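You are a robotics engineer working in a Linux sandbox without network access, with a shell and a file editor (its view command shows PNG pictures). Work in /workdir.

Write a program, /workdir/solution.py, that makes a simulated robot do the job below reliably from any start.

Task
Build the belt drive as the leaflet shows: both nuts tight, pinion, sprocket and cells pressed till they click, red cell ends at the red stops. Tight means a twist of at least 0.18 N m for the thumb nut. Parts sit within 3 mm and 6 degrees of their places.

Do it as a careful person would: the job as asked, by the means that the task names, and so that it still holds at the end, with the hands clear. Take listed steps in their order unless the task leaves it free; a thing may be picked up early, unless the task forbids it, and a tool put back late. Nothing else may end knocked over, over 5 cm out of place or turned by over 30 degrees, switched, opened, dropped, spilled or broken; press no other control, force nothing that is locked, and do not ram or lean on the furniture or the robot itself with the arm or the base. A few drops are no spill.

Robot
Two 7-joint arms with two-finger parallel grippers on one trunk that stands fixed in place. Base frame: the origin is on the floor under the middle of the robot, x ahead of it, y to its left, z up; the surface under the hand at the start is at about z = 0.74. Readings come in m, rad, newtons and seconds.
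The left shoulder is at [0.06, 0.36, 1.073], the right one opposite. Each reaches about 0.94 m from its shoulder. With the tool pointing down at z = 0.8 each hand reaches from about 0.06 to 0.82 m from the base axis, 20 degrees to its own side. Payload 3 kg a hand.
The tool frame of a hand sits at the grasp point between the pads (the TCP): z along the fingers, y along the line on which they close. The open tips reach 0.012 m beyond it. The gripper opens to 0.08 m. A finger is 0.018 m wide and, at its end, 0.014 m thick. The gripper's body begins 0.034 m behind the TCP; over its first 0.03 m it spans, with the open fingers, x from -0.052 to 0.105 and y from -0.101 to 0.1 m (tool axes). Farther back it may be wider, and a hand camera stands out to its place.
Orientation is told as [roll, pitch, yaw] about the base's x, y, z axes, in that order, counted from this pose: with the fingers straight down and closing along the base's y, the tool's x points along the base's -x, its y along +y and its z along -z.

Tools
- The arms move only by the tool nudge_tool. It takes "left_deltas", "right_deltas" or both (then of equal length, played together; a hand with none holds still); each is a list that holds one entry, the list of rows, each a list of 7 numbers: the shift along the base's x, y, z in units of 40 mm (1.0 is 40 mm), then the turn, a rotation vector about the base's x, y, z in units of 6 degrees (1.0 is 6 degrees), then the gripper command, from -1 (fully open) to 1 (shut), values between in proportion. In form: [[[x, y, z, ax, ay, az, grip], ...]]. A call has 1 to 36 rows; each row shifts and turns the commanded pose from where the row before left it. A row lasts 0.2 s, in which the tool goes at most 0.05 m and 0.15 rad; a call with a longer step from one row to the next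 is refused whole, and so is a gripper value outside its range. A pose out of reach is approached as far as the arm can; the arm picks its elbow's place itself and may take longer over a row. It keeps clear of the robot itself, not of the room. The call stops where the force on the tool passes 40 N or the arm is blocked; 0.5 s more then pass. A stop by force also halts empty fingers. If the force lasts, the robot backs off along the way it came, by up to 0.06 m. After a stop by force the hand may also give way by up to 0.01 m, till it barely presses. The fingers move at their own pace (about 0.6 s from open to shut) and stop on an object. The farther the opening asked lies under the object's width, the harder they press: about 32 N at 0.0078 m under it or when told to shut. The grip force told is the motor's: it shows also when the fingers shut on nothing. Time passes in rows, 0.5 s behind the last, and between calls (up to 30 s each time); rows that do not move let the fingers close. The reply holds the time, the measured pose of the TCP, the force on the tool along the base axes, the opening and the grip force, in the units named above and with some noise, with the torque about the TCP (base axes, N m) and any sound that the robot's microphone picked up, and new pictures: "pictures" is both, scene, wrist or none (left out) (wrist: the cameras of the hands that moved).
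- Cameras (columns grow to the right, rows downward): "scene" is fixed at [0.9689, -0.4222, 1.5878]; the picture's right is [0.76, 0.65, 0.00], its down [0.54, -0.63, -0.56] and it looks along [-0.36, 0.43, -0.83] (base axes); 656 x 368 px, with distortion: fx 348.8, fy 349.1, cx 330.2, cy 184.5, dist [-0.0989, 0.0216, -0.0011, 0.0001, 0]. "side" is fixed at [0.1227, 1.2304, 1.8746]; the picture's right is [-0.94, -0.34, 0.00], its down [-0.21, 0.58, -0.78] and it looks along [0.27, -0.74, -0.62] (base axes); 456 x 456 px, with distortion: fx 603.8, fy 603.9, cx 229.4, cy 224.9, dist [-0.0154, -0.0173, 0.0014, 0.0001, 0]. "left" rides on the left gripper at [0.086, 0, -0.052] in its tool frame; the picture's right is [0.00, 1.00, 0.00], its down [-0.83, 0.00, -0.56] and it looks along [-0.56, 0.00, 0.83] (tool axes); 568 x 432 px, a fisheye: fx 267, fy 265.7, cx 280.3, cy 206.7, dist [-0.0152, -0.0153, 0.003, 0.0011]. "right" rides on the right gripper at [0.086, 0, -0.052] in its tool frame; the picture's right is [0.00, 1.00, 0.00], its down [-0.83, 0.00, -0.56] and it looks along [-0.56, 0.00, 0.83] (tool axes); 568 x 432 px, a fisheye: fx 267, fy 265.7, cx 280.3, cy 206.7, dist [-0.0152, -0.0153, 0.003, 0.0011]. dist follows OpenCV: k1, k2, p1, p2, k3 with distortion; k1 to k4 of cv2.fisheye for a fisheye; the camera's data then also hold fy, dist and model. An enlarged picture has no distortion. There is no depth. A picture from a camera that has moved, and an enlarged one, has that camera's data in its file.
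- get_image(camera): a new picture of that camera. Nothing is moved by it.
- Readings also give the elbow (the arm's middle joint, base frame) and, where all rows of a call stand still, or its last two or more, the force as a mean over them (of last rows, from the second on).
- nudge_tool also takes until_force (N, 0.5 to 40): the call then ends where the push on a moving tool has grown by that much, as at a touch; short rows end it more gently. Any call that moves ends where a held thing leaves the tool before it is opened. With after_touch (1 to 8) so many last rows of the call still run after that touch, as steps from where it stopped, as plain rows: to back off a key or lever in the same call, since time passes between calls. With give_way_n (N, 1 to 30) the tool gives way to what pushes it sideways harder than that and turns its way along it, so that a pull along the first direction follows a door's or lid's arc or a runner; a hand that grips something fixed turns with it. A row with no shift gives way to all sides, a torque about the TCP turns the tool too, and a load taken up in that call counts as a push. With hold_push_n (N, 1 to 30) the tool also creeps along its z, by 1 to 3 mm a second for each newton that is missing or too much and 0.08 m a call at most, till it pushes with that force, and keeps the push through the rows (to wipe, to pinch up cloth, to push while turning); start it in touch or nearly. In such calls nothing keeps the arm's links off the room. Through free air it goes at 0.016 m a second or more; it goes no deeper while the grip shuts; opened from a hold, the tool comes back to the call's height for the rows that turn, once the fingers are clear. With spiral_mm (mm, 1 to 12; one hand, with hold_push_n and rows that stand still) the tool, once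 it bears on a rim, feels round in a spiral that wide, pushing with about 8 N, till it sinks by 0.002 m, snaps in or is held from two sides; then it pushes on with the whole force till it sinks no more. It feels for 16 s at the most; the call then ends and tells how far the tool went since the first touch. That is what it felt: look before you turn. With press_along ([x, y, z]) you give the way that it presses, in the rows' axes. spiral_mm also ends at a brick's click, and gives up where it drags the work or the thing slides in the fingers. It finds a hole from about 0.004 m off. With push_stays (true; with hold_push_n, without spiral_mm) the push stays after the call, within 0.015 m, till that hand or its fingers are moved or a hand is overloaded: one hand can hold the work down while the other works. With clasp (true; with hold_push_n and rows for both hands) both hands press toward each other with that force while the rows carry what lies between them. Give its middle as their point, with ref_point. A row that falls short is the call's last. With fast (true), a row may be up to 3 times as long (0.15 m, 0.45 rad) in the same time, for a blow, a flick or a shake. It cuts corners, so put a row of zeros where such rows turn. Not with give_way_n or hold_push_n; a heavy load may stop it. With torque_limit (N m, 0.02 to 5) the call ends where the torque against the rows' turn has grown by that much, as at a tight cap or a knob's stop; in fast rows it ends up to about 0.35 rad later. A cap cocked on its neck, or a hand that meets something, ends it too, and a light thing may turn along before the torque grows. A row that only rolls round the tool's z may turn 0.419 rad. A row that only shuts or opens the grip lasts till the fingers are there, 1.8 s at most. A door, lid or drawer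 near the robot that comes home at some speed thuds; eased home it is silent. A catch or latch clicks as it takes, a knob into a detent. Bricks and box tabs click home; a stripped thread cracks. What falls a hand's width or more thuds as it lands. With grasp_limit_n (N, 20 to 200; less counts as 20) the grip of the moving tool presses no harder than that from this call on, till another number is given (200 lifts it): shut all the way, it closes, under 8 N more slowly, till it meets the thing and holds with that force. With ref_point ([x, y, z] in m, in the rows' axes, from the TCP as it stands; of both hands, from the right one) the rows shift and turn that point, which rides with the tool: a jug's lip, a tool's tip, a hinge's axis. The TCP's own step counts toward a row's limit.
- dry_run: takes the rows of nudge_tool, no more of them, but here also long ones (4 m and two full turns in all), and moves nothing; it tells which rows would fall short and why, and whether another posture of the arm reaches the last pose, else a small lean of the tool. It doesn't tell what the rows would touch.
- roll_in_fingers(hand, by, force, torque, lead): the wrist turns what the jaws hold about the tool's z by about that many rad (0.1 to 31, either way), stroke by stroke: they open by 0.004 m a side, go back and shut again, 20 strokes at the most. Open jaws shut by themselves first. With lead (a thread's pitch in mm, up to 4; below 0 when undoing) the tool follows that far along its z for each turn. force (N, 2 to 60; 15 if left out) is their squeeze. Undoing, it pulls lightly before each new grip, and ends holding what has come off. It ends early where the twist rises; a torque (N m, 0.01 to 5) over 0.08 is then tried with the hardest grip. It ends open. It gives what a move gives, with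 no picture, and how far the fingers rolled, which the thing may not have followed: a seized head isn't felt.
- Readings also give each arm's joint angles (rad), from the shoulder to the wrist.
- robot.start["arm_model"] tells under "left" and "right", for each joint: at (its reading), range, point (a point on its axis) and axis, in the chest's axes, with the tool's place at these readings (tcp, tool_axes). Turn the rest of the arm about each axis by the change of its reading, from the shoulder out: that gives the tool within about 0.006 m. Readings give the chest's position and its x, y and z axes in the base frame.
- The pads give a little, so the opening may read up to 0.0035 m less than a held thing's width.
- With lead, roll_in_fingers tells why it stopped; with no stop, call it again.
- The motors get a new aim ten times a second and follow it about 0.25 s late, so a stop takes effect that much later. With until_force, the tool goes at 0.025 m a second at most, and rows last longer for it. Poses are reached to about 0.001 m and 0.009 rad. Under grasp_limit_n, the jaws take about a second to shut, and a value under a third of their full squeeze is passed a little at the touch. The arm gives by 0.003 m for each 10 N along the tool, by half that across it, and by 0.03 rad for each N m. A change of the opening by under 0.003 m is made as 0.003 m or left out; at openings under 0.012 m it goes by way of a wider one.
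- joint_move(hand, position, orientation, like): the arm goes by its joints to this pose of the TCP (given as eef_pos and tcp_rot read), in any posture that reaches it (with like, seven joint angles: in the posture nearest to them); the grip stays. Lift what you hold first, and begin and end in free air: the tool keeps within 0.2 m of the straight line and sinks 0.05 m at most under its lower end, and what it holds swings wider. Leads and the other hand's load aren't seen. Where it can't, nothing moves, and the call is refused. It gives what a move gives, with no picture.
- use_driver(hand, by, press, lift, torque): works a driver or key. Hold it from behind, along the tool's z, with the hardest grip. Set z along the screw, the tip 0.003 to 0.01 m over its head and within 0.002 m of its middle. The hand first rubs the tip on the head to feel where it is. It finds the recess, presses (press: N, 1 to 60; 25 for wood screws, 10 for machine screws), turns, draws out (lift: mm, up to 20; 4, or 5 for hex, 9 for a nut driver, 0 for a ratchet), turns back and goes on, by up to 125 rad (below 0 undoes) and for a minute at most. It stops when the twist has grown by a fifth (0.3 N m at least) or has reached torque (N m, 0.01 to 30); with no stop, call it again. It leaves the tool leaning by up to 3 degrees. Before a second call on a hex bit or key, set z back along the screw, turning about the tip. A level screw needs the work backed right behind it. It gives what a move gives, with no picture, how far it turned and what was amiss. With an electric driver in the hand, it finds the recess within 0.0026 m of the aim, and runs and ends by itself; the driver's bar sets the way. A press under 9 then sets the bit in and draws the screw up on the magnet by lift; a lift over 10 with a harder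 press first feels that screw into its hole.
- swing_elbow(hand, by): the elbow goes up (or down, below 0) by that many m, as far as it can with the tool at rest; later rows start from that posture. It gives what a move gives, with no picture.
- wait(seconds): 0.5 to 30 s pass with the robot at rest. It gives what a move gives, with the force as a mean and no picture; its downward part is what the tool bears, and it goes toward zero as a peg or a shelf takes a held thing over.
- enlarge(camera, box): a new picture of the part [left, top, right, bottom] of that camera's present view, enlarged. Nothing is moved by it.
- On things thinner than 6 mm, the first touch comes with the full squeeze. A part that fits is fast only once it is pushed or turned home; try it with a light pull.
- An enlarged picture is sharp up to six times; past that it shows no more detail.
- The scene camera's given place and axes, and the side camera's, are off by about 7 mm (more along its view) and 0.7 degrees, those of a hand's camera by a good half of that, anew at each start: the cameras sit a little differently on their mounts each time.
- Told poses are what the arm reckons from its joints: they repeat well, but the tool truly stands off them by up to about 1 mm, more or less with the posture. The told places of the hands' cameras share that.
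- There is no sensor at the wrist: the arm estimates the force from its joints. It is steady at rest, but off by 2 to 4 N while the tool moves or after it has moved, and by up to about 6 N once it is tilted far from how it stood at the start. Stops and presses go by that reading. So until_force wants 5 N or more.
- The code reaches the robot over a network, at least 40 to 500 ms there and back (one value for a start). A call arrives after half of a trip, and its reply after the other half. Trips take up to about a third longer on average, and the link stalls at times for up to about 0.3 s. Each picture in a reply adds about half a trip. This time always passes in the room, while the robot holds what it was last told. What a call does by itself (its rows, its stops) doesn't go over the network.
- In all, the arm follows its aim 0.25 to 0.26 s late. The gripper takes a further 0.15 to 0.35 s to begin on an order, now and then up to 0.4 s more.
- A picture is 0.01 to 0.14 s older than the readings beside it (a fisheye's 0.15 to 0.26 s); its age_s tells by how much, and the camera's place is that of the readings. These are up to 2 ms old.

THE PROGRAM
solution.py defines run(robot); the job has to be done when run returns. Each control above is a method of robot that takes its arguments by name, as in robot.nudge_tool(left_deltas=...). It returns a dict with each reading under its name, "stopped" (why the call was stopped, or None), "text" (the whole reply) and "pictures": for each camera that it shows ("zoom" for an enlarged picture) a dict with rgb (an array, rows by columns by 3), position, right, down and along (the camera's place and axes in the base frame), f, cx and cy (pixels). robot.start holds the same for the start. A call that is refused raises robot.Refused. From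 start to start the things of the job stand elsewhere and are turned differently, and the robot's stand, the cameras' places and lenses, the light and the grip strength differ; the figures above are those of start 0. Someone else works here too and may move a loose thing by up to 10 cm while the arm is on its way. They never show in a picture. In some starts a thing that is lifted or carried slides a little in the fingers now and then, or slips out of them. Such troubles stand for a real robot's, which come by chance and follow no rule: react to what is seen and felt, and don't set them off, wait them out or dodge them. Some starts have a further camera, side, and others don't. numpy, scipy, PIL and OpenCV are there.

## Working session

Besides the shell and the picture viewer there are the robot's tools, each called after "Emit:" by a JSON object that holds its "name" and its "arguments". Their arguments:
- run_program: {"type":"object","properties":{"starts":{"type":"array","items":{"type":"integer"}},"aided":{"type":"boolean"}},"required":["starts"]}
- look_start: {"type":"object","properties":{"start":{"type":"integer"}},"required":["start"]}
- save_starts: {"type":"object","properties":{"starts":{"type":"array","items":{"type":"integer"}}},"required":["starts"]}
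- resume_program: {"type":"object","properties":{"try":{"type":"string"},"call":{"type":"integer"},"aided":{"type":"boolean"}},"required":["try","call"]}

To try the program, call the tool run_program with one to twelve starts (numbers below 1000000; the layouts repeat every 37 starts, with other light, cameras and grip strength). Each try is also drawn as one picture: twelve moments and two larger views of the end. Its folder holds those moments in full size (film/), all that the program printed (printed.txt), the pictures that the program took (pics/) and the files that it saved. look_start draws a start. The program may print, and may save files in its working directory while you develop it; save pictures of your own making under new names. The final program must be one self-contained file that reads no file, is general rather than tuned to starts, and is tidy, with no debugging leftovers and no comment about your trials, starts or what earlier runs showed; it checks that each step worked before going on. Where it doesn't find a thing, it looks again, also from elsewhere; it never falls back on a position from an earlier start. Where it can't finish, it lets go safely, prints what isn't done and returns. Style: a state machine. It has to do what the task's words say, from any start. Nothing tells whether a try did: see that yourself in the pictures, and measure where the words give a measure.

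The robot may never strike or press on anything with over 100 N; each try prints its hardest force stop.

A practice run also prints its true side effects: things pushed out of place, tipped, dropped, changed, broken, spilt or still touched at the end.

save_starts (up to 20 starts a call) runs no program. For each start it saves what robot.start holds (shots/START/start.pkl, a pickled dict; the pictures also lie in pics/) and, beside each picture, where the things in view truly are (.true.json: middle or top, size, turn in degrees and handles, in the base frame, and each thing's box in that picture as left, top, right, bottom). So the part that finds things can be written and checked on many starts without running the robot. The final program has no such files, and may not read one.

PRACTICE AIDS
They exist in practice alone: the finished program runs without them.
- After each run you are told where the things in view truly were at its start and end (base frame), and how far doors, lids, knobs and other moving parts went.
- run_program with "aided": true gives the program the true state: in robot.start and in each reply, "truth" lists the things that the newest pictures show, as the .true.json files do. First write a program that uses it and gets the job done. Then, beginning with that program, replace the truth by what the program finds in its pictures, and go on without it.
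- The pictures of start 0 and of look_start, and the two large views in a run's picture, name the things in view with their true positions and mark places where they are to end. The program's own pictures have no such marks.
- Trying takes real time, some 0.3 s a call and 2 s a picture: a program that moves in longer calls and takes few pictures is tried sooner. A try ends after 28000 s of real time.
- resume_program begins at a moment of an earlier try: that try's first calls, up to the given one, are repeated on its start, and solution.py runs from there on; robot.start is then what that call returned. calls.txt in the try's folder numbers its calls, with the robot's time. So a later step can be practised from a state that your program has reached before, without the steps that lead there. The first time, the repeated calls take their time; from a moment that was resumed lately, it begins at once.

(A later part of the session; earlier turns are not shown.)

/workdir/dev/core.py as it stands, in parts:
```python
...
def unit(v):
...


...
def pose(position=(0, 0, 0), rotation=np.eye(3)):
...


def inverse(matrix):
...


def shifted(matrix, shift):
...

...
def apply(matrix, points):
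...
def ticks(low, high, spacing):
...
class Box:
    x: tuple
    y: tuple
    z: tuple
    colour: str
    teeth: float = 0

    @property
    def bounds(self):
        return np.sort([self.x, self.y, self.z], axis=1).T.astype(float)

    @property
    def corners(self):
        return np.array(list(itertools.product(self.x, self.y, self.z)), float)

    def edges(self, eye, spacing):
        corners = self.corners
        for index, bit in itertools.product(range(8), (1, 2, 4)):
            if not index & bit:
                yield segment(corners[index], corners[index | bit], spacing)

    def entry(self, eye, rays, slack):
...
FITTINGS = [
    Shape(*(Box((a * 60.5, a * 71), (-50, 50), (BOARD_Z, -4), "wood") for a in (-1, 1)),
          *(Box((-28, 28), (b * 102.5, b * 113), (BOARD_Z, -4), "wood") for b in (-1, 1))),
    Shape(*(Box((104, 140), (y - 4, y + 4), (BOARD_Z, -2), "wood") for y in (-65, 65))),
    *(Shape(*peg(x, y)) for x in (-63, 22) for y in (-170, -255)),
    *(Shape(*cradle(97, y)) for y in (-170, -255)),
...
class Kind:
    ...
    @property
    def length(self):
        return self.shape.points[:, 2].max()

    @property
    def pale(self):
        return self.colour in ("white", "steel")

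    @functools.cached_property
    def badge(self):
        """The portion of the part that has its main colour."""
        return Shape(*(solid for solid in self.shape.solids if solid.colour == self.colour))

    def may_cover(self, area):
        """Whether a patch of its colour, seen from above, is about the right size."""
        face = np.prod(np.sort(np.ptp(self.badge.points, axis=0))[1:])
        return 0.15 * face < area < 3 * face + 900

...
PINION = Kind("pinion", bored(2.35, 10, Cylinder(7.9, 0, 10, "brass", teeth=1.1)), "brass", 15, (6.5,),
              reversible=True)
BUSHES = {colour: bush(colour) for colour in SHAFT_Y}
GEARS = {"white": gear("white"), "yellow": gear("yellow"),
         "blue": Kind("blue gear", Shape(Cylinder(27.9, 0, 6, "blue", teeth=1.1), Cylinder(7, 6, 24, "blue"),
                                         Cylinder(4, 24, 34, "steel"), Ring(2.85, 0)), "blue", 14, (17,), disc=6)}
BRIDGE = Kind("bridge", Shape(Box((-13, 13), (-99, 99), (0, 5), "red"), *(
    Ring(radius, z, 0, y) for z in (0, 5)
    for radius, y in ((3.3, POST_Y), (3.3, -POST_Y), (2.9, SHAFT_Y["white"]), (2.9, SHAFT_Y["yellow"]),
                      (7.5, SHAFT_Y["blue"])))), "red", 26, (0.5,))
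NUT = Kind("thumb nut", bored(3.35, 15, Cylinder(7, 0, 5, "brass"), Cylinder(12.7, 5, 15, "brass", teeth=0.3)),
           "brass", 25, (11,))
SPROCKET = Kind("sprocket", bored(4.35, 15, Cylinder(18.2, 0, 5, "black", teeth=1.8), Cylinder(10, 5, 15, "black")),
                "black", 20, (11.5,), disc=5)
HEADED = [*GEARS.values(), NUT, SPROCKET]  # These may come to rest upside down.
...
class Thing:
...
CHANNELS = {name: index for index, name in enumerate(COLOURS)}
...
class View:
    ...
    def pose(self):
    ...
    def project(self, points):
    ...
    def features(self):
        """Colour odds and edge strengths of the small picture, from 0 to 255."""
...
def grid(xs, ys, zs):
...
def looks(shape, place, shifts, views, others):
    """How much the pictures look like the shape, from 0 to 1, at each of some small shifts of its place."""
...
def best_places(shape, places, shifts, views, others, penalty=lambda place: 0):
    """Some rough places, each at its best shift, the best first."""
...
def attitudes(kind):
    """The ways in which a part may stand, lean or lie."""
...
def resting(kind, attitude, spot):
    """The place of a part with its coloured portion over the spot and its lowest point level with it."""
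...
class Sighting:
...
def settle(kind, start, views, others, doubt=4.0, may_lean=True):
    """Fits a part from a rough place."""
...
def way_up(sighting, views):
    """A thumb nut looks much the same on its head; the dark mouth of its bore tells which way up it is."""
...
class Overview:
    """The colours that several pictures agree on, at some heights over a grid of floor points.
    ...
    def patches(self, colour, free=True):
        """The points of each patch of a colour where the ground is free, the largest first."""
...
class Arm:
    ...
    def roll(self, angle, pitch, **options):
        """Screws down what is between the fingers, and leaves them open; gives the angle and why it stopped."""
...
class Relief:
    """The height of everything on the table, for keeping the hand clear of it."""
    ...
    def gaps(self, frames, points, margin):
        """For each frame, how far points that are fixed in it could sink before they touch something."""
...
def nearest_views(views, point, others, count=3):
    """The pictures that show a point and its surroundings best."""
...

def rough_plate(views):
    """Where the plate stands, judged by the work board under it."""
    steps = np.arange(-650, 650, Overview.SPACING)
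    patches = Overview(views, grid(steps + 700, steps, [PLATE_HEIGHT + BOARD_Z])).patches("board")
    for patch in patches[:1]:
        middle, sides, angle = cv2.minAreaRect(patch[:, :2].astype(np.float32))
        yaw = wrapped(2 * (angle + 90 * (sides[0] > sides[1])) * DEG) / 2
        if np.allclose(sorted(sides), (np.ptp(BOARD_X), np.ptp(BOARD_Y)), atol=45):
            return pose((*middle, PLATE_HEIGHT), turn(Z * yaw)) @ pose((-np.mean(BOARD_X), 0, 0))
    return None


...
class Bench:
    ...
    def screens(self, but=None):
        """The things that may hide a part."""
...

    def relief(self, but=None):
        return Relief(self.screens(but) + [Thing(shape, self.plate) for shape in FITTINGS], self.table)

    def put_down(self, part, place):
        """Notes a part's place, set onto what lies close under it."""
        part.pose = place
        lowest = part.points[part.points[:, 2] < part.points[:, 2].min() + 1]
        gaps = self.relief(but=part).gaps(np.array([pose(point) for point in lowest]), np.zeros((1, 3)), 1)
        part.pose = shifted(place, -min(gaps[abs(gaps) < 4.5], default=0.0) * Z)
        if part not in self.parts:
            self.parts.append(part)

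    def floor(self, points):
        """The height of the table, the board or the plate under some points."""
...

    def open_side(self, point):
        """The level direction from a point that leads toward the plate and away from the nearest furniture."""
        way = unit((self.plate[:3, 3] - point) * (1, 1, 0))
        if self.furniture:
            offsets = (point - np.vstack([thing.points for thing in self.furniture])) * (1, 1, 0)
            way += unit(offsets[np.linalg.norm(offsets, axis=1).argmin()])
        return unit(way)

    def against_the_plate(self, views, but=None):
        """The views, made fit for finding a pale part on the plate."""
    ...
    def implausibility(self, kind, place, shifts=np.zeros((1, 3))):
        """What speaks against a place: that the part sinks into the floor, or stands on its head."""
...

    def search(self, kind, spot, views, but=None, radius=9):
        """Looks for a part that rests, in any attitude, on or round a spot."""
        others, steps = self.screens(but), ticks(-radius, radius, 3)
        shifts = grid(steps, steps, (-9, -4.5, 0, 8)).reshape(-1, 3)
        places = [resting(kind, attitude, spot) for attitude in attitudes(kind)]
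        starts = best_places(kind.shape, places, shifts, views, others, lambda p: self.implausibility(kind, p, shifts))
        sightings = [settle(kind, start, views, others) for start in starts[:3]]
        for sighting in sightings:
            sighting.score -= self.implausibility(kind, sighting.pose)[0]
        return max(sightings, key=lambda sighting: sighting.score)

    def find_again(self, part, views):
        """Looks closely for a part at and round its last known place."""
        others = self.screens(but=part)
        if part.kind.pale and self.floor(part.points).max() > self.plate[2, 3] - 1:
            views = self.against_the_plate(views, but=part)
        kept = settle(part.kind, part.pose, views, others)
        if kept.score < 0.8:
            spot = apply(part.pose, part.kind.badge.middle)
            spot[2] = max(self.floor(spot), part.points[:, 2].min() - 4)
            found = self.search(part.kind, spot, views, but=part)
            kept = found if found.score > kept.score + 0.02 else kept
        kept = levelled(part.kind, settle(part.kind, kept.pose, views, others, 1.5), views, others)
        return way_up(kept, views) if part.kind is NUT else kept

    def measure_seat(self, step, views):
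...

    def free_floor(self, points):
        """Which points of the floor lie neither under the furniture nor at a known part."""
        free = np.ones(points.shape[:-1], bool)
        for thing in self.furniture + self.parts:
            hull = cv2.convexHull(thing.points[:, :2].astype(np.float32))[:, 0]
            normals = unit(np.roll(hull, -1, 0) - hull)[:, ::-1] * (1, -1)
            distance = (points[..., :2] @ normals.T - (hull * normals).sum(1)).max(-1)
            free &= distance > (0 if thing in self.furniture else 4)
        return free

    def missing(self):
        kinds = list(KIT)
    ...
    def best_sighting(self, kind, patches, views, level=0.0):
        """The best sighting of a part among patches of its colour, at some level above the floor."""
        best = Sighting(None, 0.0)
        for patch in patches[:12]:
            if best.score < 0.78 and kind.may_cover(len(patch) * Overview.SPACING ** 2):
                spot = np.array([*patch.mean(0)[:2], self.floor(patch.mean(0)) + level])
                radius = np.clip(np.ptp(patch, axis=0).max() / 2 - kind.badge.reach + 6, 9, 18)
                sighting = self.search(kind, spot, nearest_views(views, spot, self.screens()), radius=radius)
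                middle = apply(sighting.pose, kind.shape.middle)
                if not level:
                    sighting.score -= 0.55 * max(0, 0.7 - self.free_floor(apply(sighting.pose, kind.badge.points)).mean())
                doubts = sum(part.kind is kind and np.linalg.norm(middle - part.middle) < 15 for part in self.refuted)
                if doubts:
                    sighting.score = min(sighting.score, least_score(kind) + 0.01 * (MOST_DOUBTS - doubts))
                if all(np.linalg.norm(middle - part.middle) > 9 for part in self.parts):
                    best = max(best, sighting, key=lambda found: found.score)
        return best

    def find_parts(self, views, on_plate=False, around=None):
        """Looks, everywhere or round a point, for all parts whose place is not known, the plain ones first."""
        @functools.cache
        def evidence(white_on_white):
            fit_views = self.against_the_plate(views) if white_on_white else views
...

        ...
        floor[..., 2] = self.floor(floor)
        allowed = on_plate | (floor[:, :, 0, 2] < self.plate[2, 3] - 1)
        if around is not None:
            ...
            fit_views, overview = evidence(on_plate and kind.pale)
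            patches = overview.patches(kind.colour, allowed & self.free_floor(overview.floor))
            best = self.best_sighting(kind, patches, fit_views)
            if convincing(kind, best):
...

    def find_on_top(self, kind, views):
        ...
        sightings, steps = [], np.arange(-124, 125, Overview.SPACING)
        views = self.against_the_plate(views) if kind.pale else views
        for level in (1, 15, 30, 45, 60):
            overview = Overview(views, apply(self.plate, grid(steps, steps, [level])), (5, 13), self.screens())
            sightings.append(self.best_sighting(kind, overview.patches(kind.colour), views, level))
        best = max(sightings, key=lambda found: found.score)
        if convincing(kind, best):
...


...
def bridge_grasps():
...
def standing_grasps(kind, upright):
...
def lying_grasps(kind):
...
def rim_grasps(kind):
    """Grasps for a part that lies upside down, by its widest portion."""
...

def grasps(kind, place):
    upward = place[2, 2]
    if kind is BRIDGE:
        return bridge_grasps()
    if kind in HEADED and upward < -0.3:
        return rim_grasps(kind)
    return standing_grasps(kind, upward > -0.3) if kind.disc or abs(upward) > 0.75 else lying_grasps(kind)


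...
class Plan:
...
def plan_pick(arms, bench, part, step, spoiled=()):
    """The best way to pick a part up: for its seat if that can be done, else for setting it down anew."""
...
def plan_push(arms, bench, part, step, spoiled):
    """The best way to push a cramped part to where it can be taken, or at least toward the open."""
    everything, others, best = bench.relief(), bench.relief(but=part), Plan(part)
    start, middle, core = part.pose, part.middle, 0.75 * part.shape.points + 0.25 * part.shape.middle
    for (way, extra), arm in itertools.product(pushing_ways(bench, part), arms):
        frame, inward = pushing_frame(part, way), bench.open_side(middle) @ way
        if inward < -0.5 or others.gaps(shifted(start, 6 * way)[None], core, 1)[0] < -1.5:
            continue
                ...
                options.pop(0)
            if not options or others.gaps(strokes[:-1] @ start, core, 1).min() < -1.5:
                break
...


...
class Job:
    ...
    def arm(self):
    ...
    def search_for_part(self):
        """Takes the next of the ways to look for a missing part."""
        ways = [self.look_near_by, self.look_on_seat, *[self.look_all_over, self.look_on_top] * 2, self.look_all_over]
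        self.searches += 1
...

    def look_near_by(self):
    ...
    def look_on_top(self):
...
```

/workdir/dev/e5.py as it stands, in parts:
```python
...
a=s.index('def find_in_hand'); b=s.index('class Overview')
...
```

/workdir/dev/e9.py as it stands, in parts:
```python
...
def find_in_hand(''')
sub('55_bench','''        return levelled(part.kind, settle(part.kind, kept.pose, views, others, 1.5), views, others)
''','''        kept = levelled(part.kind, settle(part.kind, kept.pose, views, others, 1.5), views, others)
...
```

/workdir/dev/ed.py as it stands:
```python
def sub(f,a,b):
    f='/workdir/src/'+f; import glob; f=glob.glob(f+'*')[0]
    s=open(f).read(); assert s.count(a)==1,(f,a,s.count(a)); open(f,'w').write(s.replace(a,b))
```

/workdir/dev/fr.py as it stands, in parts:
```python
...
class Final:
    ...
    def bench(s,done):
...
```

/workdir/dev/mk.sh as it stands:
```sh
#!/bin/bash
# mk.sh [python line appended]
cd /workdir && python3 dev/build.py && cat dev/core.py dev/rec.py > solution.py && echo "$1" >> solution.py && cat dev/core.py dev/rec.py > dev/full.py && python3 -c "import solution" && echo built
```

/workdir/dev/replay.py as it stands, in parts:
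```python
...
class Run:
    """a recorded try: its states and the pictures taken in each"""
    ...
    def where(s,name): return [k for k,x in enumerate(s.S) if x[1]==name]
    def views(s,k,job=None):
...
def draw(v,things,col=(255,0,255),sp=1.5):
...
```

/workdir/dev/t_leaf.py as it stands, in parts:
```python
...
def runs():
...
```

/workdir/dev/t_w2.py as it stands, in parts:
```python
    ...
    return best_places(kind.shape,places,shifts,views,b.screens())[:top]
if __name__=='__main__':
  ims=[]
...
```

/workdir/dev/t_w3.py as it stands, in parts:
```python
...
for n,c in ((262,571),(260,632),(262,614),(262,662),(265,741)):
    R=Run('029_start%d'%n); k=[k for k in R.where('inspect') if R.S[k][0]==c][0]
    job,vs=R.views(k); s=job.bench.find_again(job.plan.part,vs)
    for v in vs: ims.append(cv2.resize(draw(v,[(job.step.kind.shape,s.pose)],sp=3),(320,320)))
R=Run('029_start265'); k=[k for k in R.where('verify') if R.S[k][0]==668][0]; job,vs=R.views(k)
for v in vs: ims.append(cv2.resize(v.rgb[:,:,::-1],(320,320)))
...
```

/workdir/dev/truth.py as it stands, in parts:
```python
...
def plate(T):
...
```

View /tmp/a.png

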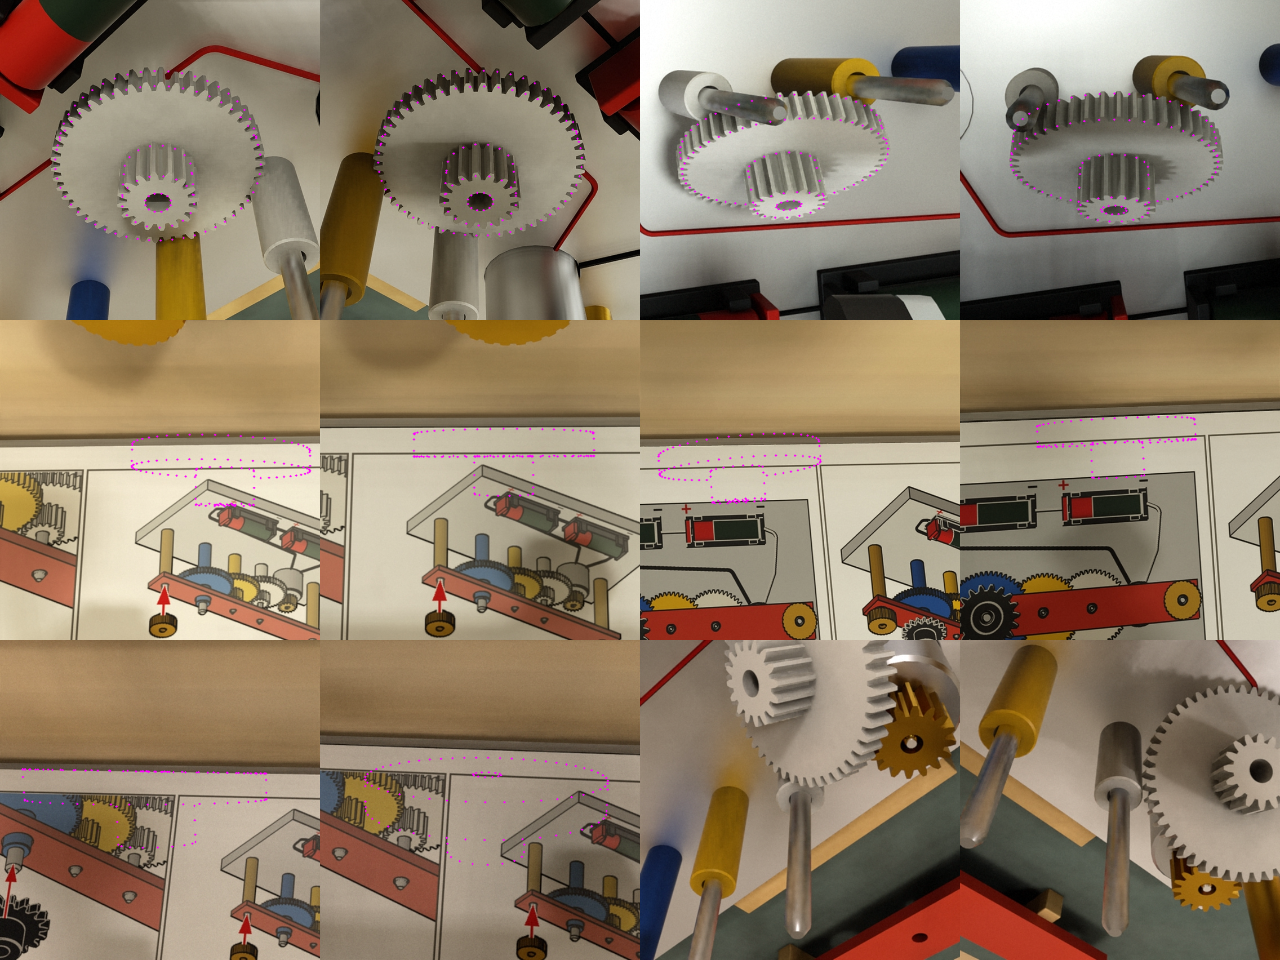

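```bash
cd /workdir/dev; cat > t_w4.py <<'E'
from replay import *
for n,c in ((262,571),(262,614),(262,621),(262,662),(262,668),(265,741),(265,834)):
    R=Run('029_start%d'%n); k=[k for k in R.where('inspect') if R.S[k][0]==c][0]
    job,vs=R.views(k); b=job.bench; p=job.plan.part; p0=p.pose; s=b.find_again(p,vs); b.parts.remove(p)
    out=[]
    for T in (p0,s.pose):
        L=apply(inverse(b.furniture[0].pose)@T,p.shape.points)
        out.append('free %.2f behind %.2f deep %.1f'%(b.free_floor(apply(T,p.shape.points)).mean(),((L[:,0]>1.5)&(L[:,2]>0)).mean(),L[:,0].max()))
    print(n,c,'%.2f'%s.score,out)
R=Run('029_start265'); K=GEARS['white']
for name,c in (('look_near_by',662),('look_on_top',705)):
    k=[k for k in R.where(name) if R.S[k][0]==c][0]; job,vs=R.views(k); b=job.bench
    spot=apply(b.plate,(1,46,1)); fv=b.against_the_plate(vs); t=time.time()
    s=b.search(K,spot,nearest_views(fv,spot,b.screens())); print(name,'%.2f'%s.score,F_(apply(inverse(b.plate)@s.pose,K.shape.middle)),T_(s.pose),time.time()-t)
    steps=np.arange(-124,125,4)
    for level in (1,15,30):
        o=Overview(fv,apply(b.plate,grid(steps,steps,[level])),(5,13),b.screens())
        print(level,[(len(q),F_(apply(inverse(b.plate),q.mean(0))[:2]),K.may_cover(len(q)*16)) for q in o.patches('white')[:7]])
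    ims=[]
    for v in nearest_views(fv,spot,b.screens()):
        c0=np.int32(v.project(spot+20*Z)); sl=np.s_[max(0,c0[1]-80):max(0,c0[1]-80)+160,max(0,c0[0]-80):max(0,c0[0]-80)+160]
        ims+= [cv2.resize(draw(v,[(K.shape,s.pose)],sp=8)[sl],(220,220)),cv2.resize(np.dstack([v.features[CHANNELS['white']]]*3)[sl],(220,220))]
    cv2.imwrite('/tmp/%s.png'%name,np.hstack(ims))
cv2.imwrite('/tmp/a.png',np.vstack([cv2.imread('/tmp/look_near_by.png'),cv2.imread('/tmp/look_on_top.png')]))
E
python3 t_w4.py
```

```text
262 571 0.45 ['free 0.91 behind 0.00 deep -179.4', 'free 0.91 behind 0.00 deep -179.7']
262 614 0.56 ['free 0.85 behind 0.03 deep 6.4', 'free 0.44 behind 0.37 deep 22.3']
262 621 0.40 ['free 0.45 behind 0.37 deep 22.2', 'free 0.44 behind 0.37 deep 22.6']
262 662 0.58 ['free 1.00 behind 0.00 deep -5.7', 'free 0.37 behind 0.37 deep 23.2']
262 668 0.59 ['free 0.37 behind 0.37 deep 23.1', 'free 0.61 behind 0.11 deep 12.7']
265 741 0.51 ['free 0.84 behind 0.03 deep 6.6', 'free 1.00 behind 0.00 deep -10.7']
265 834 0.48 ['free 0.93 behind 0.00 deep 1.5', 'free 0.42 behind 0.32 deep 20.6']
look_near_by 0.36 (-3.1,37.4,29.4) 87.51481522842155 1.7402987480163574
1 [(105, '(-3.8,43.6)', np.True_)]
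15 [(89, '(-7.5,44.4)', np.True_)]
30 [(52, '(-8.7,38.4)', np.True_), (9, '(14.2,54.2)', np.False_), (3, '(-4.0,68.0)', np.False_)]
look_on_top 0.36 (-2.1,41.8,22.3) 105.50253106315033 2.125432014465332
1 [(86, '(-2.9,44.0)', np.True_)]
15 [(51, '(-4.9,42.2)', np.True_)]
30 [(34, '(-6.1,39.6)', np.True_), (2, '(16.0,42.0)', np.False_)]
```

View /tmp/a.png

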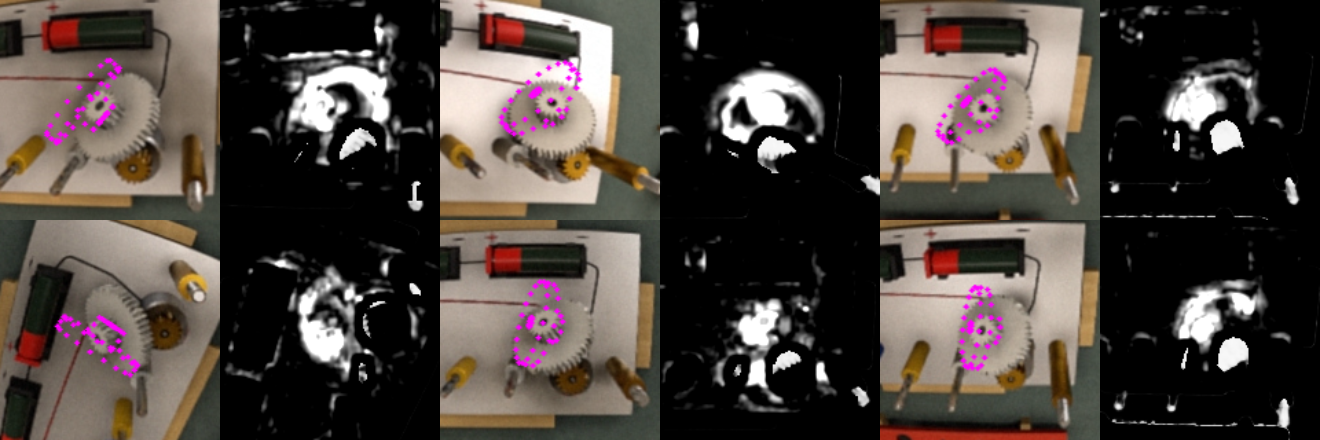

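```bash
cd /workdir/dev; cat > t_w5.py <<'E'
from replay import *
cases=[(265,662,'look_near_by',(1,45.9,23),49),(265,705,'look_on_top',(1,45.9,23),49),(265,812-14,'look_on_top',(1,45.9,23),49),(260,574,'look_near_by',(4.9,9.1,24),53),(260,617,'look_on_top',(4.9,9.1,24),53),(262,565,'look_near_by',(2.3,10.9,8),0),(262,627,'look_on_top',(2.3,10.9,8),0),
(262,571,'inspect',(2.3,10.9,8),0),(260,632,'inspect',(4.9,9.1,24),53)]
K=GEARS['white']; runs={}
for n,c,name,true,tt in cases:
    R=runs.setdefault(n,None) or Run('029_start%d'%n); runs[n]=R
    k=[k for k in R.where(name) if R.S[k][0]==c][0]; job,vs=R.views(k); b=job.bench
    b.parts=[p for p in b.parts if p.kind is not K]; O=b.screens()
    spot=apply(b.plate,(true[0]-4,true[1],1)); vs=nearest_views(vs,spot,O); fv=b.against_the_plate(vs); out=[]
    for V in (fv,vs):
        steps=ticks(-12,12,3); shifts=grid(steps,steps,(-9,-4.5,0,8)).reshape(-1,3)
        places=[resting(K,a,spot) for a in attitudes(K)]
        starts=best_places(K.shape,places,shifts,V,O,lambda p:b.implausibility(K,p,shifts))
        o=[]
        for st in starts[:8]:
            s=settle(K,st,V,O); lw,lp=(looks(K.shape,s.pose,np.zeros((1,3)),W,O)[0] for W in (fv,vs)); sup=(s.score-.6*(lw if V is fv else lp))/.4
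            e=np.linalg.norm(apply(inverse(b.plate)@s.pose,K.shape.middle)-true)+abs(T_(s.pose)-tt)/3
            o.append('%s%.2f/%.2f/%.2f'%('*' if e<4 else '',lw,lp,sup))
        print(n,c,'white' if V is fv else 'plain',' '.join(o))
E
time python3 t_w5.py
```

```text
265 662 white 0.37/0.19/0.38 0.33/0.13/0.25 0.37/0.17/0.38 0.36/0.18/0.35 0.27/0.17/0.32 0.34/0.17/0.40 0.33/0.22/0.46 0.36/0.20/0.35
265 662 plain 0.23/0.39/0.70 0.23/0.38/0.69 *0.27/0.44/0.76 0.22/0.36/0.59 0.12/0.32/0.41 *0.27/0.43/0.77 *0.27/0.44/0.76 0.19/0.30/0.41
265 705 white 0.36/0.18/0.35 0.36/0.16/0.35 0.35/0.18/0.27 *0.34/0.43/0.73 0.36/0.18/0.37 0.34/0.16/0.36 0.33/0.17/0.31 0.34/0.17/0.40
265 705 plain *0.33/0.42/0.74 0.30/0.36/0.70 0.31/0.37/0.71 *0.34/0.41/0.75 *0.33/0.41/0.73 0.32/0.36/0.63 0.20/0.32/0.42 0.20/0.29/0.46
265 798 white 0.30/0.24/0.35 0.36/0.16/0.35 0.34/0.32/0.55 0.28/0.21/0.39 0.33/0.16/0.34 0.30/0.21/0.34 0.34/0.19/0.36 0.33/0.18/0.33
265 798 plain *0.33/0.40/0.72 0.29/0.33/0.67 0.23/0.33/0.50 0.25/0.30/0.44 *0.32/0.38/0.73 *0.33/0.39/0.72 0.19/0.30/0.43 0.19/0.26/0.44
260 574 white 0.29/0.29/0.50 0.34/0.20/0.37 0.33/0.32/0.50 0.31/0.26/0.48 0.31/0.21/0.45 0.27/0.33/0.45 0.29/0.22/0.44 0.34/0.29/0.46
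260 574 plain 0.25/0.39/0.58 0.21/0.38/0.56 *0.26/0.40/0.71 0.21/0.37/0.66 *0.25/0.40/0.71 0.23/0.36/0.52 0.23/0.39/0.59 0.19/0.37/0.68
260 617 white 0.40/0.19/0.42 *0.39/0.38/0.79 *0.39/0.37/0.79 0.36/0.21/0.49 0.40/0.20/0.44 0.37/0.22/0.41 0.38/0.17/0.40 0.36/0.19/0.51
260 617 plain 0.32/0.37/0.60 0.35/0.36/0.61 *0.39/0.38/0.79 0.32/0.39/0.41 *0.39/0.37/0.78 0.36/0.35/0.57 0.24/0.31/0.47 0.16/0.28/0.43
262 565 white *0.33/0.40/0.72 0.31/0.20/0.30 0.26/0.18/0.33 0.23/0.16/0.34 0.26/0.17/0.32 0.27/0.22/0.38 0.26/0.16/0.35 0.24/0.14/0.36
262 565 plain *0.33/0.40/0.72 *0.32/0.40/0.72 *0.33/0.40/0.72 0.22/0.35/0.53 *0.31/0.40/0.72 *0.35/0.41/0.75 0.12/0.28/0.37 0.21/0.35/0.54
262 627 white 0.31/0.19/0.33 0.27/0.14/0.21 0.27/0.12/0.29 0.27/0.20/0.31 *0.29/0.39/0.62 0.27/0.13/0.29 0.23/0.16/0.23 0.28/0.20/0.37
262 627 plain *0.30/0.38/0.63 *0.29/0.39/0.63 *0.30/0.39/0.64 *0.30/0.37/0.64 0.26/0.38/0.54 *0.29/0.38/0.62 0.21/0.35/0.45 0.21/0.34/0.43
262 571 white 0.29/0.20/0.39 0.32/0.27/0.55 0.31/0.11/0.34 0.31/0.30/0.59 0.28/0.16/0.35 0.30/0.20/0.36 0.27/0.15/0.39 0.20/0.12/0.34
262 571 plain *0.29/0.30/0.72 0.11/0.26/0.42 0.06/0.14/0.34 0.09/0.22/0.40 0.08/0.16/0.37 0.04/0.15/0.32 0.13/0.23/0.38 0.05/0.17/0.41
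260 632 white 0.22/0.14/0.42 0.22/0.20/0.45 0.26/0.15/0.42 0.28/0.18/0.48 0.24/0.14/0.39 *0.33/0.32/0.76 0.24/0.21/0.41 0.24/0.14/0.35
260 632 plain 0.03/0.19/0.39 -0.00/0.13/0.40 0.20/0.26/0.46 -0.02/0.13/0.32 0.06/0.15/0.30 -0.02/0.15/0.38 *0.34/0.31/0.76 0.15/0.19/0.46
real	0m52.694s
user	0m52.371s
sys	0m0.500s
```

```bash
cd /workdir/dev; cat > e10.py <<'E'
from ed import sub
# white on white
sub('55_bench','''    def relief(self, but=None):
        return Relief(self.screens(but) + [Thing(shape, self.plate) for shape in FITTINGS], self.table)
''','''    def relief(self, but=None, below=math.inf):
        """The relief of the things that begin below some height."""
        things = self.screens(but) + [Thing(shape, self.plate) for shape in FITTINGS]
        return Relief([thing for thing in things if thing.points[:, 2].min() < below], self.table)
''')
sub('55_bench','''        gaps = self.relief(but=part).gaps(np.array([pose(point) for point in lowest]), np.zeros((1, 3)), 1)
        part.pose = shifted(place, -min(gaps[abs(gaps) < 4.5], default=0.0) * Z)
''','''        gaps = self.relief(but=part).gaps(np.array([pose(point) for point in lowest]), np.zeros((1, 3)), 1)
        if (abs(gaps) < 4.5).any():
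            part.pose = shifted(place, -np.percentile(gaps[abs(gaps) < 4.5], 25) * Z)
''')
sub('55_bench','''    def open_side(self, point):''','''    def over_the_plate(self, points):
        return self.floor(points) > self.plate[2, 3] - 1

    def open_side(self, point):''')
sub('55_bench','''    def search(self, kind, spot''','''    def weighed(self, kind, sighting, known):
        """A sighting, marked down for lying within known things, and up for being white on the white plate."""
        points = apply(sighting.pose, kind.badge.points)
        intrusion = max(0, 0.7 - free_floor(points, known).mean())
        excuse = kind.colour == "white" and self.over_the_plate(points).mean() > 0.5
        return Sighting(sighting.pose, sighting.score - 0.55 * intrusion + 0.1 * excuse)

    def search(self, kind, spot''')
sub('55_bench','''for start in starts[:3]]
        for sighting in sightings:''','''for start in starts[:5]]
        for sighting in sightings:''')
sub('55_bench','''        if part.kind.pale and self.floor(part.points).max() > self.plate[2, 3] - 1:''','''        if part.kind.faint and self.over_the_plate(part.points).any():''')
sub('55_bench','''        return way_up(kept, views) if part.kind is NUT else kept
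''','''        return self.weighed(part.kind, way_up(kept, views) if part.kind is NUT else kept, self.furniture)
''')
sub('55_bench','''    def free_floor(self, points):
        """Which points of the floor lie neither under the furniture nor at a known part."""
        free = np.ones(points.shape[:-1], bool)
        for thing in self.furniture + self.parts:
            hull = cv2.convexHull(thing.points[:, :2].astype(np.float32))[:, 0]
            normals = unit(np.roll(hull, -1, 0) - hull)[:, ::-1] * (1, -1)
            distance = (points[..., :2] @ normals.T - (hull * normals).sum(1)).max(-1)
            free &= distance > (0 if thing in self.furniture else 4)
        return free

''','')
sub('55_bench','''def rough_plate(views):''','''def free_floor(points, things):
    """Which points of the floor lie neither under some things nor right beside the parts among them."""
    free = np.ones(points.shape[:-1], bool)
    for thing in things:
        hull = cv2.convexHull(thing.points[:, :2].astype(np.float32))[:, 0]
        normals = unit(np.roll(hull, -1, 0) - hull)[:, ::-1] * (1, -1)
        free &= (points[..., :2] @ normals.T - (hull * normals).sum(1)).max(-1) > 4 * isinstance(thing, Part)
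    return free


def rough_plate(views):''')
sub('55_bench','''                middle = apply(sighting.pose, kind.shape.middle)
                if not level:
                    sighting.score -= 0.55 * max(0, 0.7 - self.free_floor(apply(sighting.pose, kind.badge.points)).mean())
''','''                sighting = self.weighed(kind, sighting, [] if level else self.furniture + self.parts)
                middle = apply(sighting.pose, kind.shape.middle)
''')
sub('55_bench','''        allowed = on_plate | (floor[:, :, 0, 2] < self.plate[2, 3] - 1)''','''        allowed = on_plate | ~self.over_the_plate(floor[:, :, 0])''')
sub('55_bench','''allowed & self.free_floor(overview.floor))
            best = self.best_sighting(kind, patches, fit_views)''','''allowed & free_floor(overview.floor, self.furniture + self.parts))
            best = self.best_sighting(kind, patches, fit_views if kind.faint else views)''')
sub('55_bench','''        views = self.against_the_plate(views) if kind.pale else views
        for level in (1, 15, 30, 45, 60):
            overview = Overview(views, apply(self.plate, grid(steps, steps, [level])), (5, 13), self.screens())
            sightings.append(self.best_sighting(kind, overview.patches(kind.colour), views, level))
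''','''        fit_views = self.against_the_plate(views) if kind.pale else views
        for level in (1, 15, 30, 45, 60):
            overview = Overview(fit_views, apply(self.plate, grid(steps, steps, [level])), (5, 13), self.screens())
            patches = overview.patches(kind.colour)
            sightings.append(self.best_sighting(kind, patches, fit_views if kind.faint else views, level))
''')
sub('20_kit','''    @functools.cached_property
    def badge''','''    @property
    def faint(self):
        """Whether it is pale and has no teeth to show it on the white plate."""
        return self.pale and not self.disc

    @functools.cached_property
    def badge''')
# grasps off the middle of the pads
sub('60_plan','''def grasps(kind, place):
    upward = place[2, 2]
    if kind is BRIDGE:
        return bridge_grasps()
    if kind in HEADED and upward < -0.3:
        return rim_grasps(kind)
    return standing_grasps(kind, upward > -0.3) if kind.disc or abs(upward) > 0.75 else lying_grasps(kind)
''','''def off_centre(grasps):
    """The grasps, and as a last resort each with the part toward an edge of the pads."""
    for grasp in grasps:
        yield grasp
        for aside in (-6, 6) if grasp.cost < 3 and not grasp.skew else ():
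            yield replace(grasp, tool=grasp.tool @ pose(aside * X), cost=grasp.cost + 9)


def grasps(kind, place):
    upward = place[2, 2]
    if kind is BRIDGE:
        return bridge_grasps()
    if kind in HEADED and upward < -0.3:
        return off_centre(rim_grasps(kind))
    if kind.disc or abs(upward) > 0.75:
        return off_centre(standing_grasps(kind, upward > -0.3))
    return lying_grasps(kind)
''')
sub('60_plan','''    everything, others, best = bench.relief(), bench.relief(but=part), Plan(part)
''','''    everything, others, best = bench.relief(), bench.relief(but=part), Plan(part)
    in_its_way = bench.relief(but=part, below=part.points[:, 2].max())
''')
sub('60_plan','''or others.gaps(shifted(start, 6 * way)[None], core, 1)[0] < -1.5''','''or in_its_way.gaps(shifted(start, 6 * way)[None], core, 1)[0] < -1.5''')
sub('60_plan','''if not options or others.gaps(strokes[:-1] @ start, core, 1).min() < -1.5''','''if not options or in_its_way.gaps(strokes[:-1] @ start, core, 1).min() < -1.5''')
E
python3 e10.py; ./mk.sh; cat > t_cases.py <<'E'
from replay import *
import sys,re
cases={'nut260':(260,NUT,(58,10)),'nut268':(268,NUT,(48,70.6)),'nut264':(264,NUT,(5,7)),'bush268':(268,BUSHES['white'],(38,95.6)),'pin268':(268,PINION,(11,77.6)),'pin268b':(268,PINION,(17,77.6)),'spr265':(265,SPROCKET,(-21,-35)),'spr265b':(265,SPROCKET,(-12,-11)),'bri266':(266,BRIDGE,(52.6,-2)),'spr262':(262,SPROCKET,(-68,-87)),'spr262b':(262,SPROCKET,(-72,-84)),'yel259':(259,GEARS['yellow'],(94.7,-61.6)),'yel259b':(259,GEARS['yellow'],(86,-23)),'blue266':(266,GEARS['blue'],(84.6,-42)),'blue268':(268,GEARS['blue'],(-137,-65.5)),'wg262':(262,GEARS['white'],(2.3,11)),'wg260':(260,GEARS['white'],(5,9))}
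def case(name):
    n,K,xy=cases[name]; R=Run('029_start%d'%n); best=None
    for k in R.where('inspect'):
        j=R.job(k); p=j.plan.part
        if p.kind is K:
            d=np.linalg.norm(apply(inverse(j.bench.plate),p.middle)[:2]-xy)
            if best is None or d<best[0]-1.5: best=d,k
    job,vs=R.views(best[1]); p=job.plan.part; s=job.bench.find_again(p,vs); job.bench.put_down(p,s.pose); return job,p,s
if __name__=='__main__':
  for name in sys.argv[1:] or cases:
    job,p,s=case(name); t=time.time(); pl=plan_pick(job.arms,job.bench,p,job.step); t1=time.time()-t
    out='%s %.2f %s t%.0f'%(name,s.score,F_(apply(inverse(job.bench.plate),p.middle)),T_(p.pose))
    out+=' PICK %s'%(pl.arm and (pl.arm.name,round(pl.cost,1),pl.grasp.lean,F_(apply(pl.grasp.tool,7*Z)),'tilt%.0f'%(180-T_(pl.pick))),)+' %.1fs'%t1
    if pl.cost>25:
        t=time.time(); q=plan_push(job.arms,job.bench,p,job.step,[]); out+=' PUSH %s %.0fs'%(q.arm and (q.arm.name,round(q.cost,1),F_(q.push),q.grasp.width),time.time()-t)
    print(out,flush=True)
E
time python3 t_cases.py
```

```text
built
nut260 0.73 (58.8,9.6,7.5) t0 PICK ('left', 23.8, 10, '(5.9,0.0,10.0)', 'tilt10') 0.3s
nut268 0.83 (47.8,70.7,7.5) t0 PICK None 0.3s PUSH None 4s
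nut264 0.77 (5.8,6.5,7.5) t0 PICK None 0.4s PUSH None 7s
bush268 0.59 (37.9,95.7,13.0) t0 PICK ('left', 14.1, -20, '(-5.6,0.0,15.9)', 'tilt20') 2.0s
pin268 0.64 (11.1,77.3,8.9) t90 PICK None 0.2s PUSH None 5s
pin268b 0.70 (16.9,78.0,8.9) t90 PICK None 0.2s PUSH None 2s
spr265 0.70 (-20.8,-35.6,14.5) t126 PICK None 0.1s PUSH ('left', np.float64(32.1), '(-0.1,65.0,0.0)', 80) 6s
spr265b 0.56 (-11.8,-11.4,7.5) t180 PICK ('right', 14.1, 200, '(0.0,0.0,2.5)', 'tilt20') 0.2s
bri266 0.87 (52.8,-1.6,2.5) t0 PICK None 0.2s PUSH None 1s
spr262 0.61 (-67.9,-86.6,3.4) t122 PICK ('right', 13.7, 160, '(0.0,0.0,2.5)', 'tilt38') 0.3s
spr262b 0.51 (-72.2,-82.6,6.8) t104 PICK None 0.1s PUSH ('left', np.float64(29.7), '(-32.4,23.4,0.0)', 0) 17s
yel259 0.74 (95.2,-61.2,-2.0) t164 PICK ('right', 12.8, 160, '(0.0,0.0,3.0)', 'tilt5') 0.3s
yel259b 0.76 (84.1,-19.1,-4.0) t180 PICK ('left', 14.5, 170, '(0.0,0.0,3.0)', 'tilt10') 0.2s
blue266 0.85 (84.4,-40.9,2.2) t132 PICK None 0.1s PUSH ('right', np.float64(36.1), '(-7.8,7.8,0.0)', 0) 4s
blue268 0.75 (-136.8,-66.3,-6.9) t132 PICK ('right', 12.9, 150, '(0.0,0.0,3.0)', 'tilt18') 0.4s
wg262 0.57 (2.7,11.1,8.0) t0 PICK ('right', 3.3, 30, '(0.0,0.0,16.3)', 'tilt30') 0.2s
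wg260 0.58 (5.4,9.5,24.9) t55 PICK ('right', 1.8, -20, '(0.0,0.0,15.3)', 'tilt35') 0.3s
real	1m19.658s
user	1m20.312s
sys	0m1.475s
```

```bash
cd /workdir; sed -n '/DROP motor/,/Done: set the motor/p' runs/029_start261/spy.txt | cut -c1-140 | head -30; echo; grep -n "" runs/029_start262/spy.txt | sed -n '/Done: tighten the first/,/FAILED tighten/p' | grep -v -E "choose_part|search_for|straighten" | cut -c1-130 | head -60
```

```text
 DROP motor from (-204.6,101.1,51.8) w0 to (-204.9,100.4,1.0) t0
Trouble in 'aim': the left arm was stopped: INJ.
[321] recover t633
[323] search_for_part t636
[323] look_near_by t636
      missing ['cell']
[329] choose_part t644
      plan left cost 3.2 lean 0 skew 0 tilt 3 st 392
[329] inspect t644
      seen motor 0.65 at (-204.5,100.1,0.1) tilt 0.0 moved (-0.5,-0.7,-1.1)
      plan left cost 1.9 lean 0 skew 0 tilt 0 st 398
[335] pick_up t664
[343] aim t676
      in hand 0.30 (0.1,0.3,-12.3) rot(0.5,0.4,-0.0)
[353] set_down t686
Trouble in 'set_down': the left arm was stopped: stopped in row 2 (left hand): the force on the tool passed its limit at 41 N (the readings 
[355] recover t693
[356] aim t695
[356] set_down t695
      touch, off by (1.4,-0.7,-0.8)
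[363] choose_part t703
      plan left cost 1.5 lean 0 skew 0 tilt 0 st 478
[363] inspect t703
      seen motor 0.62 at (-80.5,158.2,9.8) tilt 0.0 moved (-1.9,-1.2,0.3)
      plan left cost 1.5 lean 0 skew 0 tilt 0 st 477
[369] pick_up t709
[376] aim t720
Trouble in 'aim': the left arm was stopped: stopped in row 1 (left hand): the held thing left the tool; the commanded pose is now the measur
[377] recover t720
[379] search_for_part t723

378:Done: tighten the first nut.
380:      plan left cost 26.6 lean -20 skew 0 tilt 21 st 525
381:[1001] inspect t1960
382:      seen thumb nut 0.81 at (-17.2,86.4,3.2) tilt 0.0 moved (-0.2,1.1,0.7)
383:      plan left cost 9.7 lean 0 skew 0 tilt 0 st 563
384:[1007] inspect t1971
385:      seen thumb nut 0.81 at (-17.2,86.5,7.5) tilt 180.0 moved (0.0,0.0,-0.0)
386:      no plan
388:      no plan
389:[1013] inspect t1981
390:      seen thumb nut 0.81 at (-17.5,86.4,7.4) tilt 180.0 moved (-0.3,-0.0,-0.1)
391:      no plan
392:      PUSH (0.1,-65.0,0.0)plan right cost 32.2 lean 0 skew 0 tilt 12 st 658
393:[1019] push_out t1994
395:[1026] look_near_by t2035
396:      missing ['white gear']
398:      no plan
399:[1032] inspect t2046
400:      seen thumb nut 0.80 at (-17.9,23.5,7.5) tilt 180.0 moved (-1.8,0.1,-2.8)
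401:      no plan
402:      PUSH (0.1,-65.0,0.0)plan left cost 31.8 lean 0 skew 0 tilt 8 st 557
403:[1039] push_out t2071
404:      touch, off by (0.9,35.3,-0.7)
406:[1047] look_near_by t2099
407:      missing ['white gear']
409:      no plan
410:[1053] inspect t2105
411:      seen thumb nut 0.71 at (-16.6,-6.2,3.5) tilt 0.0 moved (0.8,0.6,2.1)
412:      plan right cost 2.5 lean 0 skew 0 tilt 0 st 595
413:[1060] pick_up t2130
414:      touch, off by (-0.4,0.6,10.7)
415:Trouble in 'pick_up': the hand touched something on its way to the thumb nut.
416:[1063] recover t2141
418:      plan right cost 9.5 lean 0 skew 0 tilt 0 st 595
419:[1066] inspect t2150
420:      seen thumb nut 0.73 at (-16.3,-6.2,7.8) tilt 180.0 moved (0.3,0.1,0.3)
421:      no plan
423:      plan left cost 37.1 lean 150 skew 0 tilt 30 st 555
424:[1072] inspect t2158
425:      seen thumb nut 0.76 at (-17.8,-6.3,7.3) tilt 180.0 moved (-1.5,-0.2,-2.9)
426:      plan left cost 37.1 lean 150 skew 0 tilt 30 st 554
427:      PUSH (-0.1,65.0,0.0)plan left cost 31.7 lean 0 skew 0 tilt 20 st 580
428:[1079] push_out t2177
429:      touch, off by (0.8,-0.9,9.0)
431:[1086] look_near_by t2201
432:      missing ['white gear']
434:      plan right cost 6.0 lean 0 skew 0 tilt 4 st 582
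435:[1092] inspect t2208
436:      seen thumb nut 0.74 at (-16.3,-5.9,7.8) tilt 180.0 moved (1.6,1.0,0.3)
437:      no plan
439:      plan left cost 37.1 lean 150 skew 0 tilt 30 st 555
440:[1099] inspect t2229
441:      seen thumb nut 0.76 at (-17.6,-6.4,7.3) tilt 180.0 moved (-1.2,-0.5,-2.9)
442:      plan left cost 37.1 lean 150 skew 0 tilt 30 st 554
443:      PUSH (-0.1,65.0,0.0)plan left cost 39.7 lean 0 skew 0 tilt 20 st 580
444:[1106] pick_up t2246
445:      touch, off by (-0.3,-0.4,1.8)
446:[1111] aim t2270
447:[1111] set_down t2270
449:Trouble in 'set_down': the left arm did not reach its goal.
```

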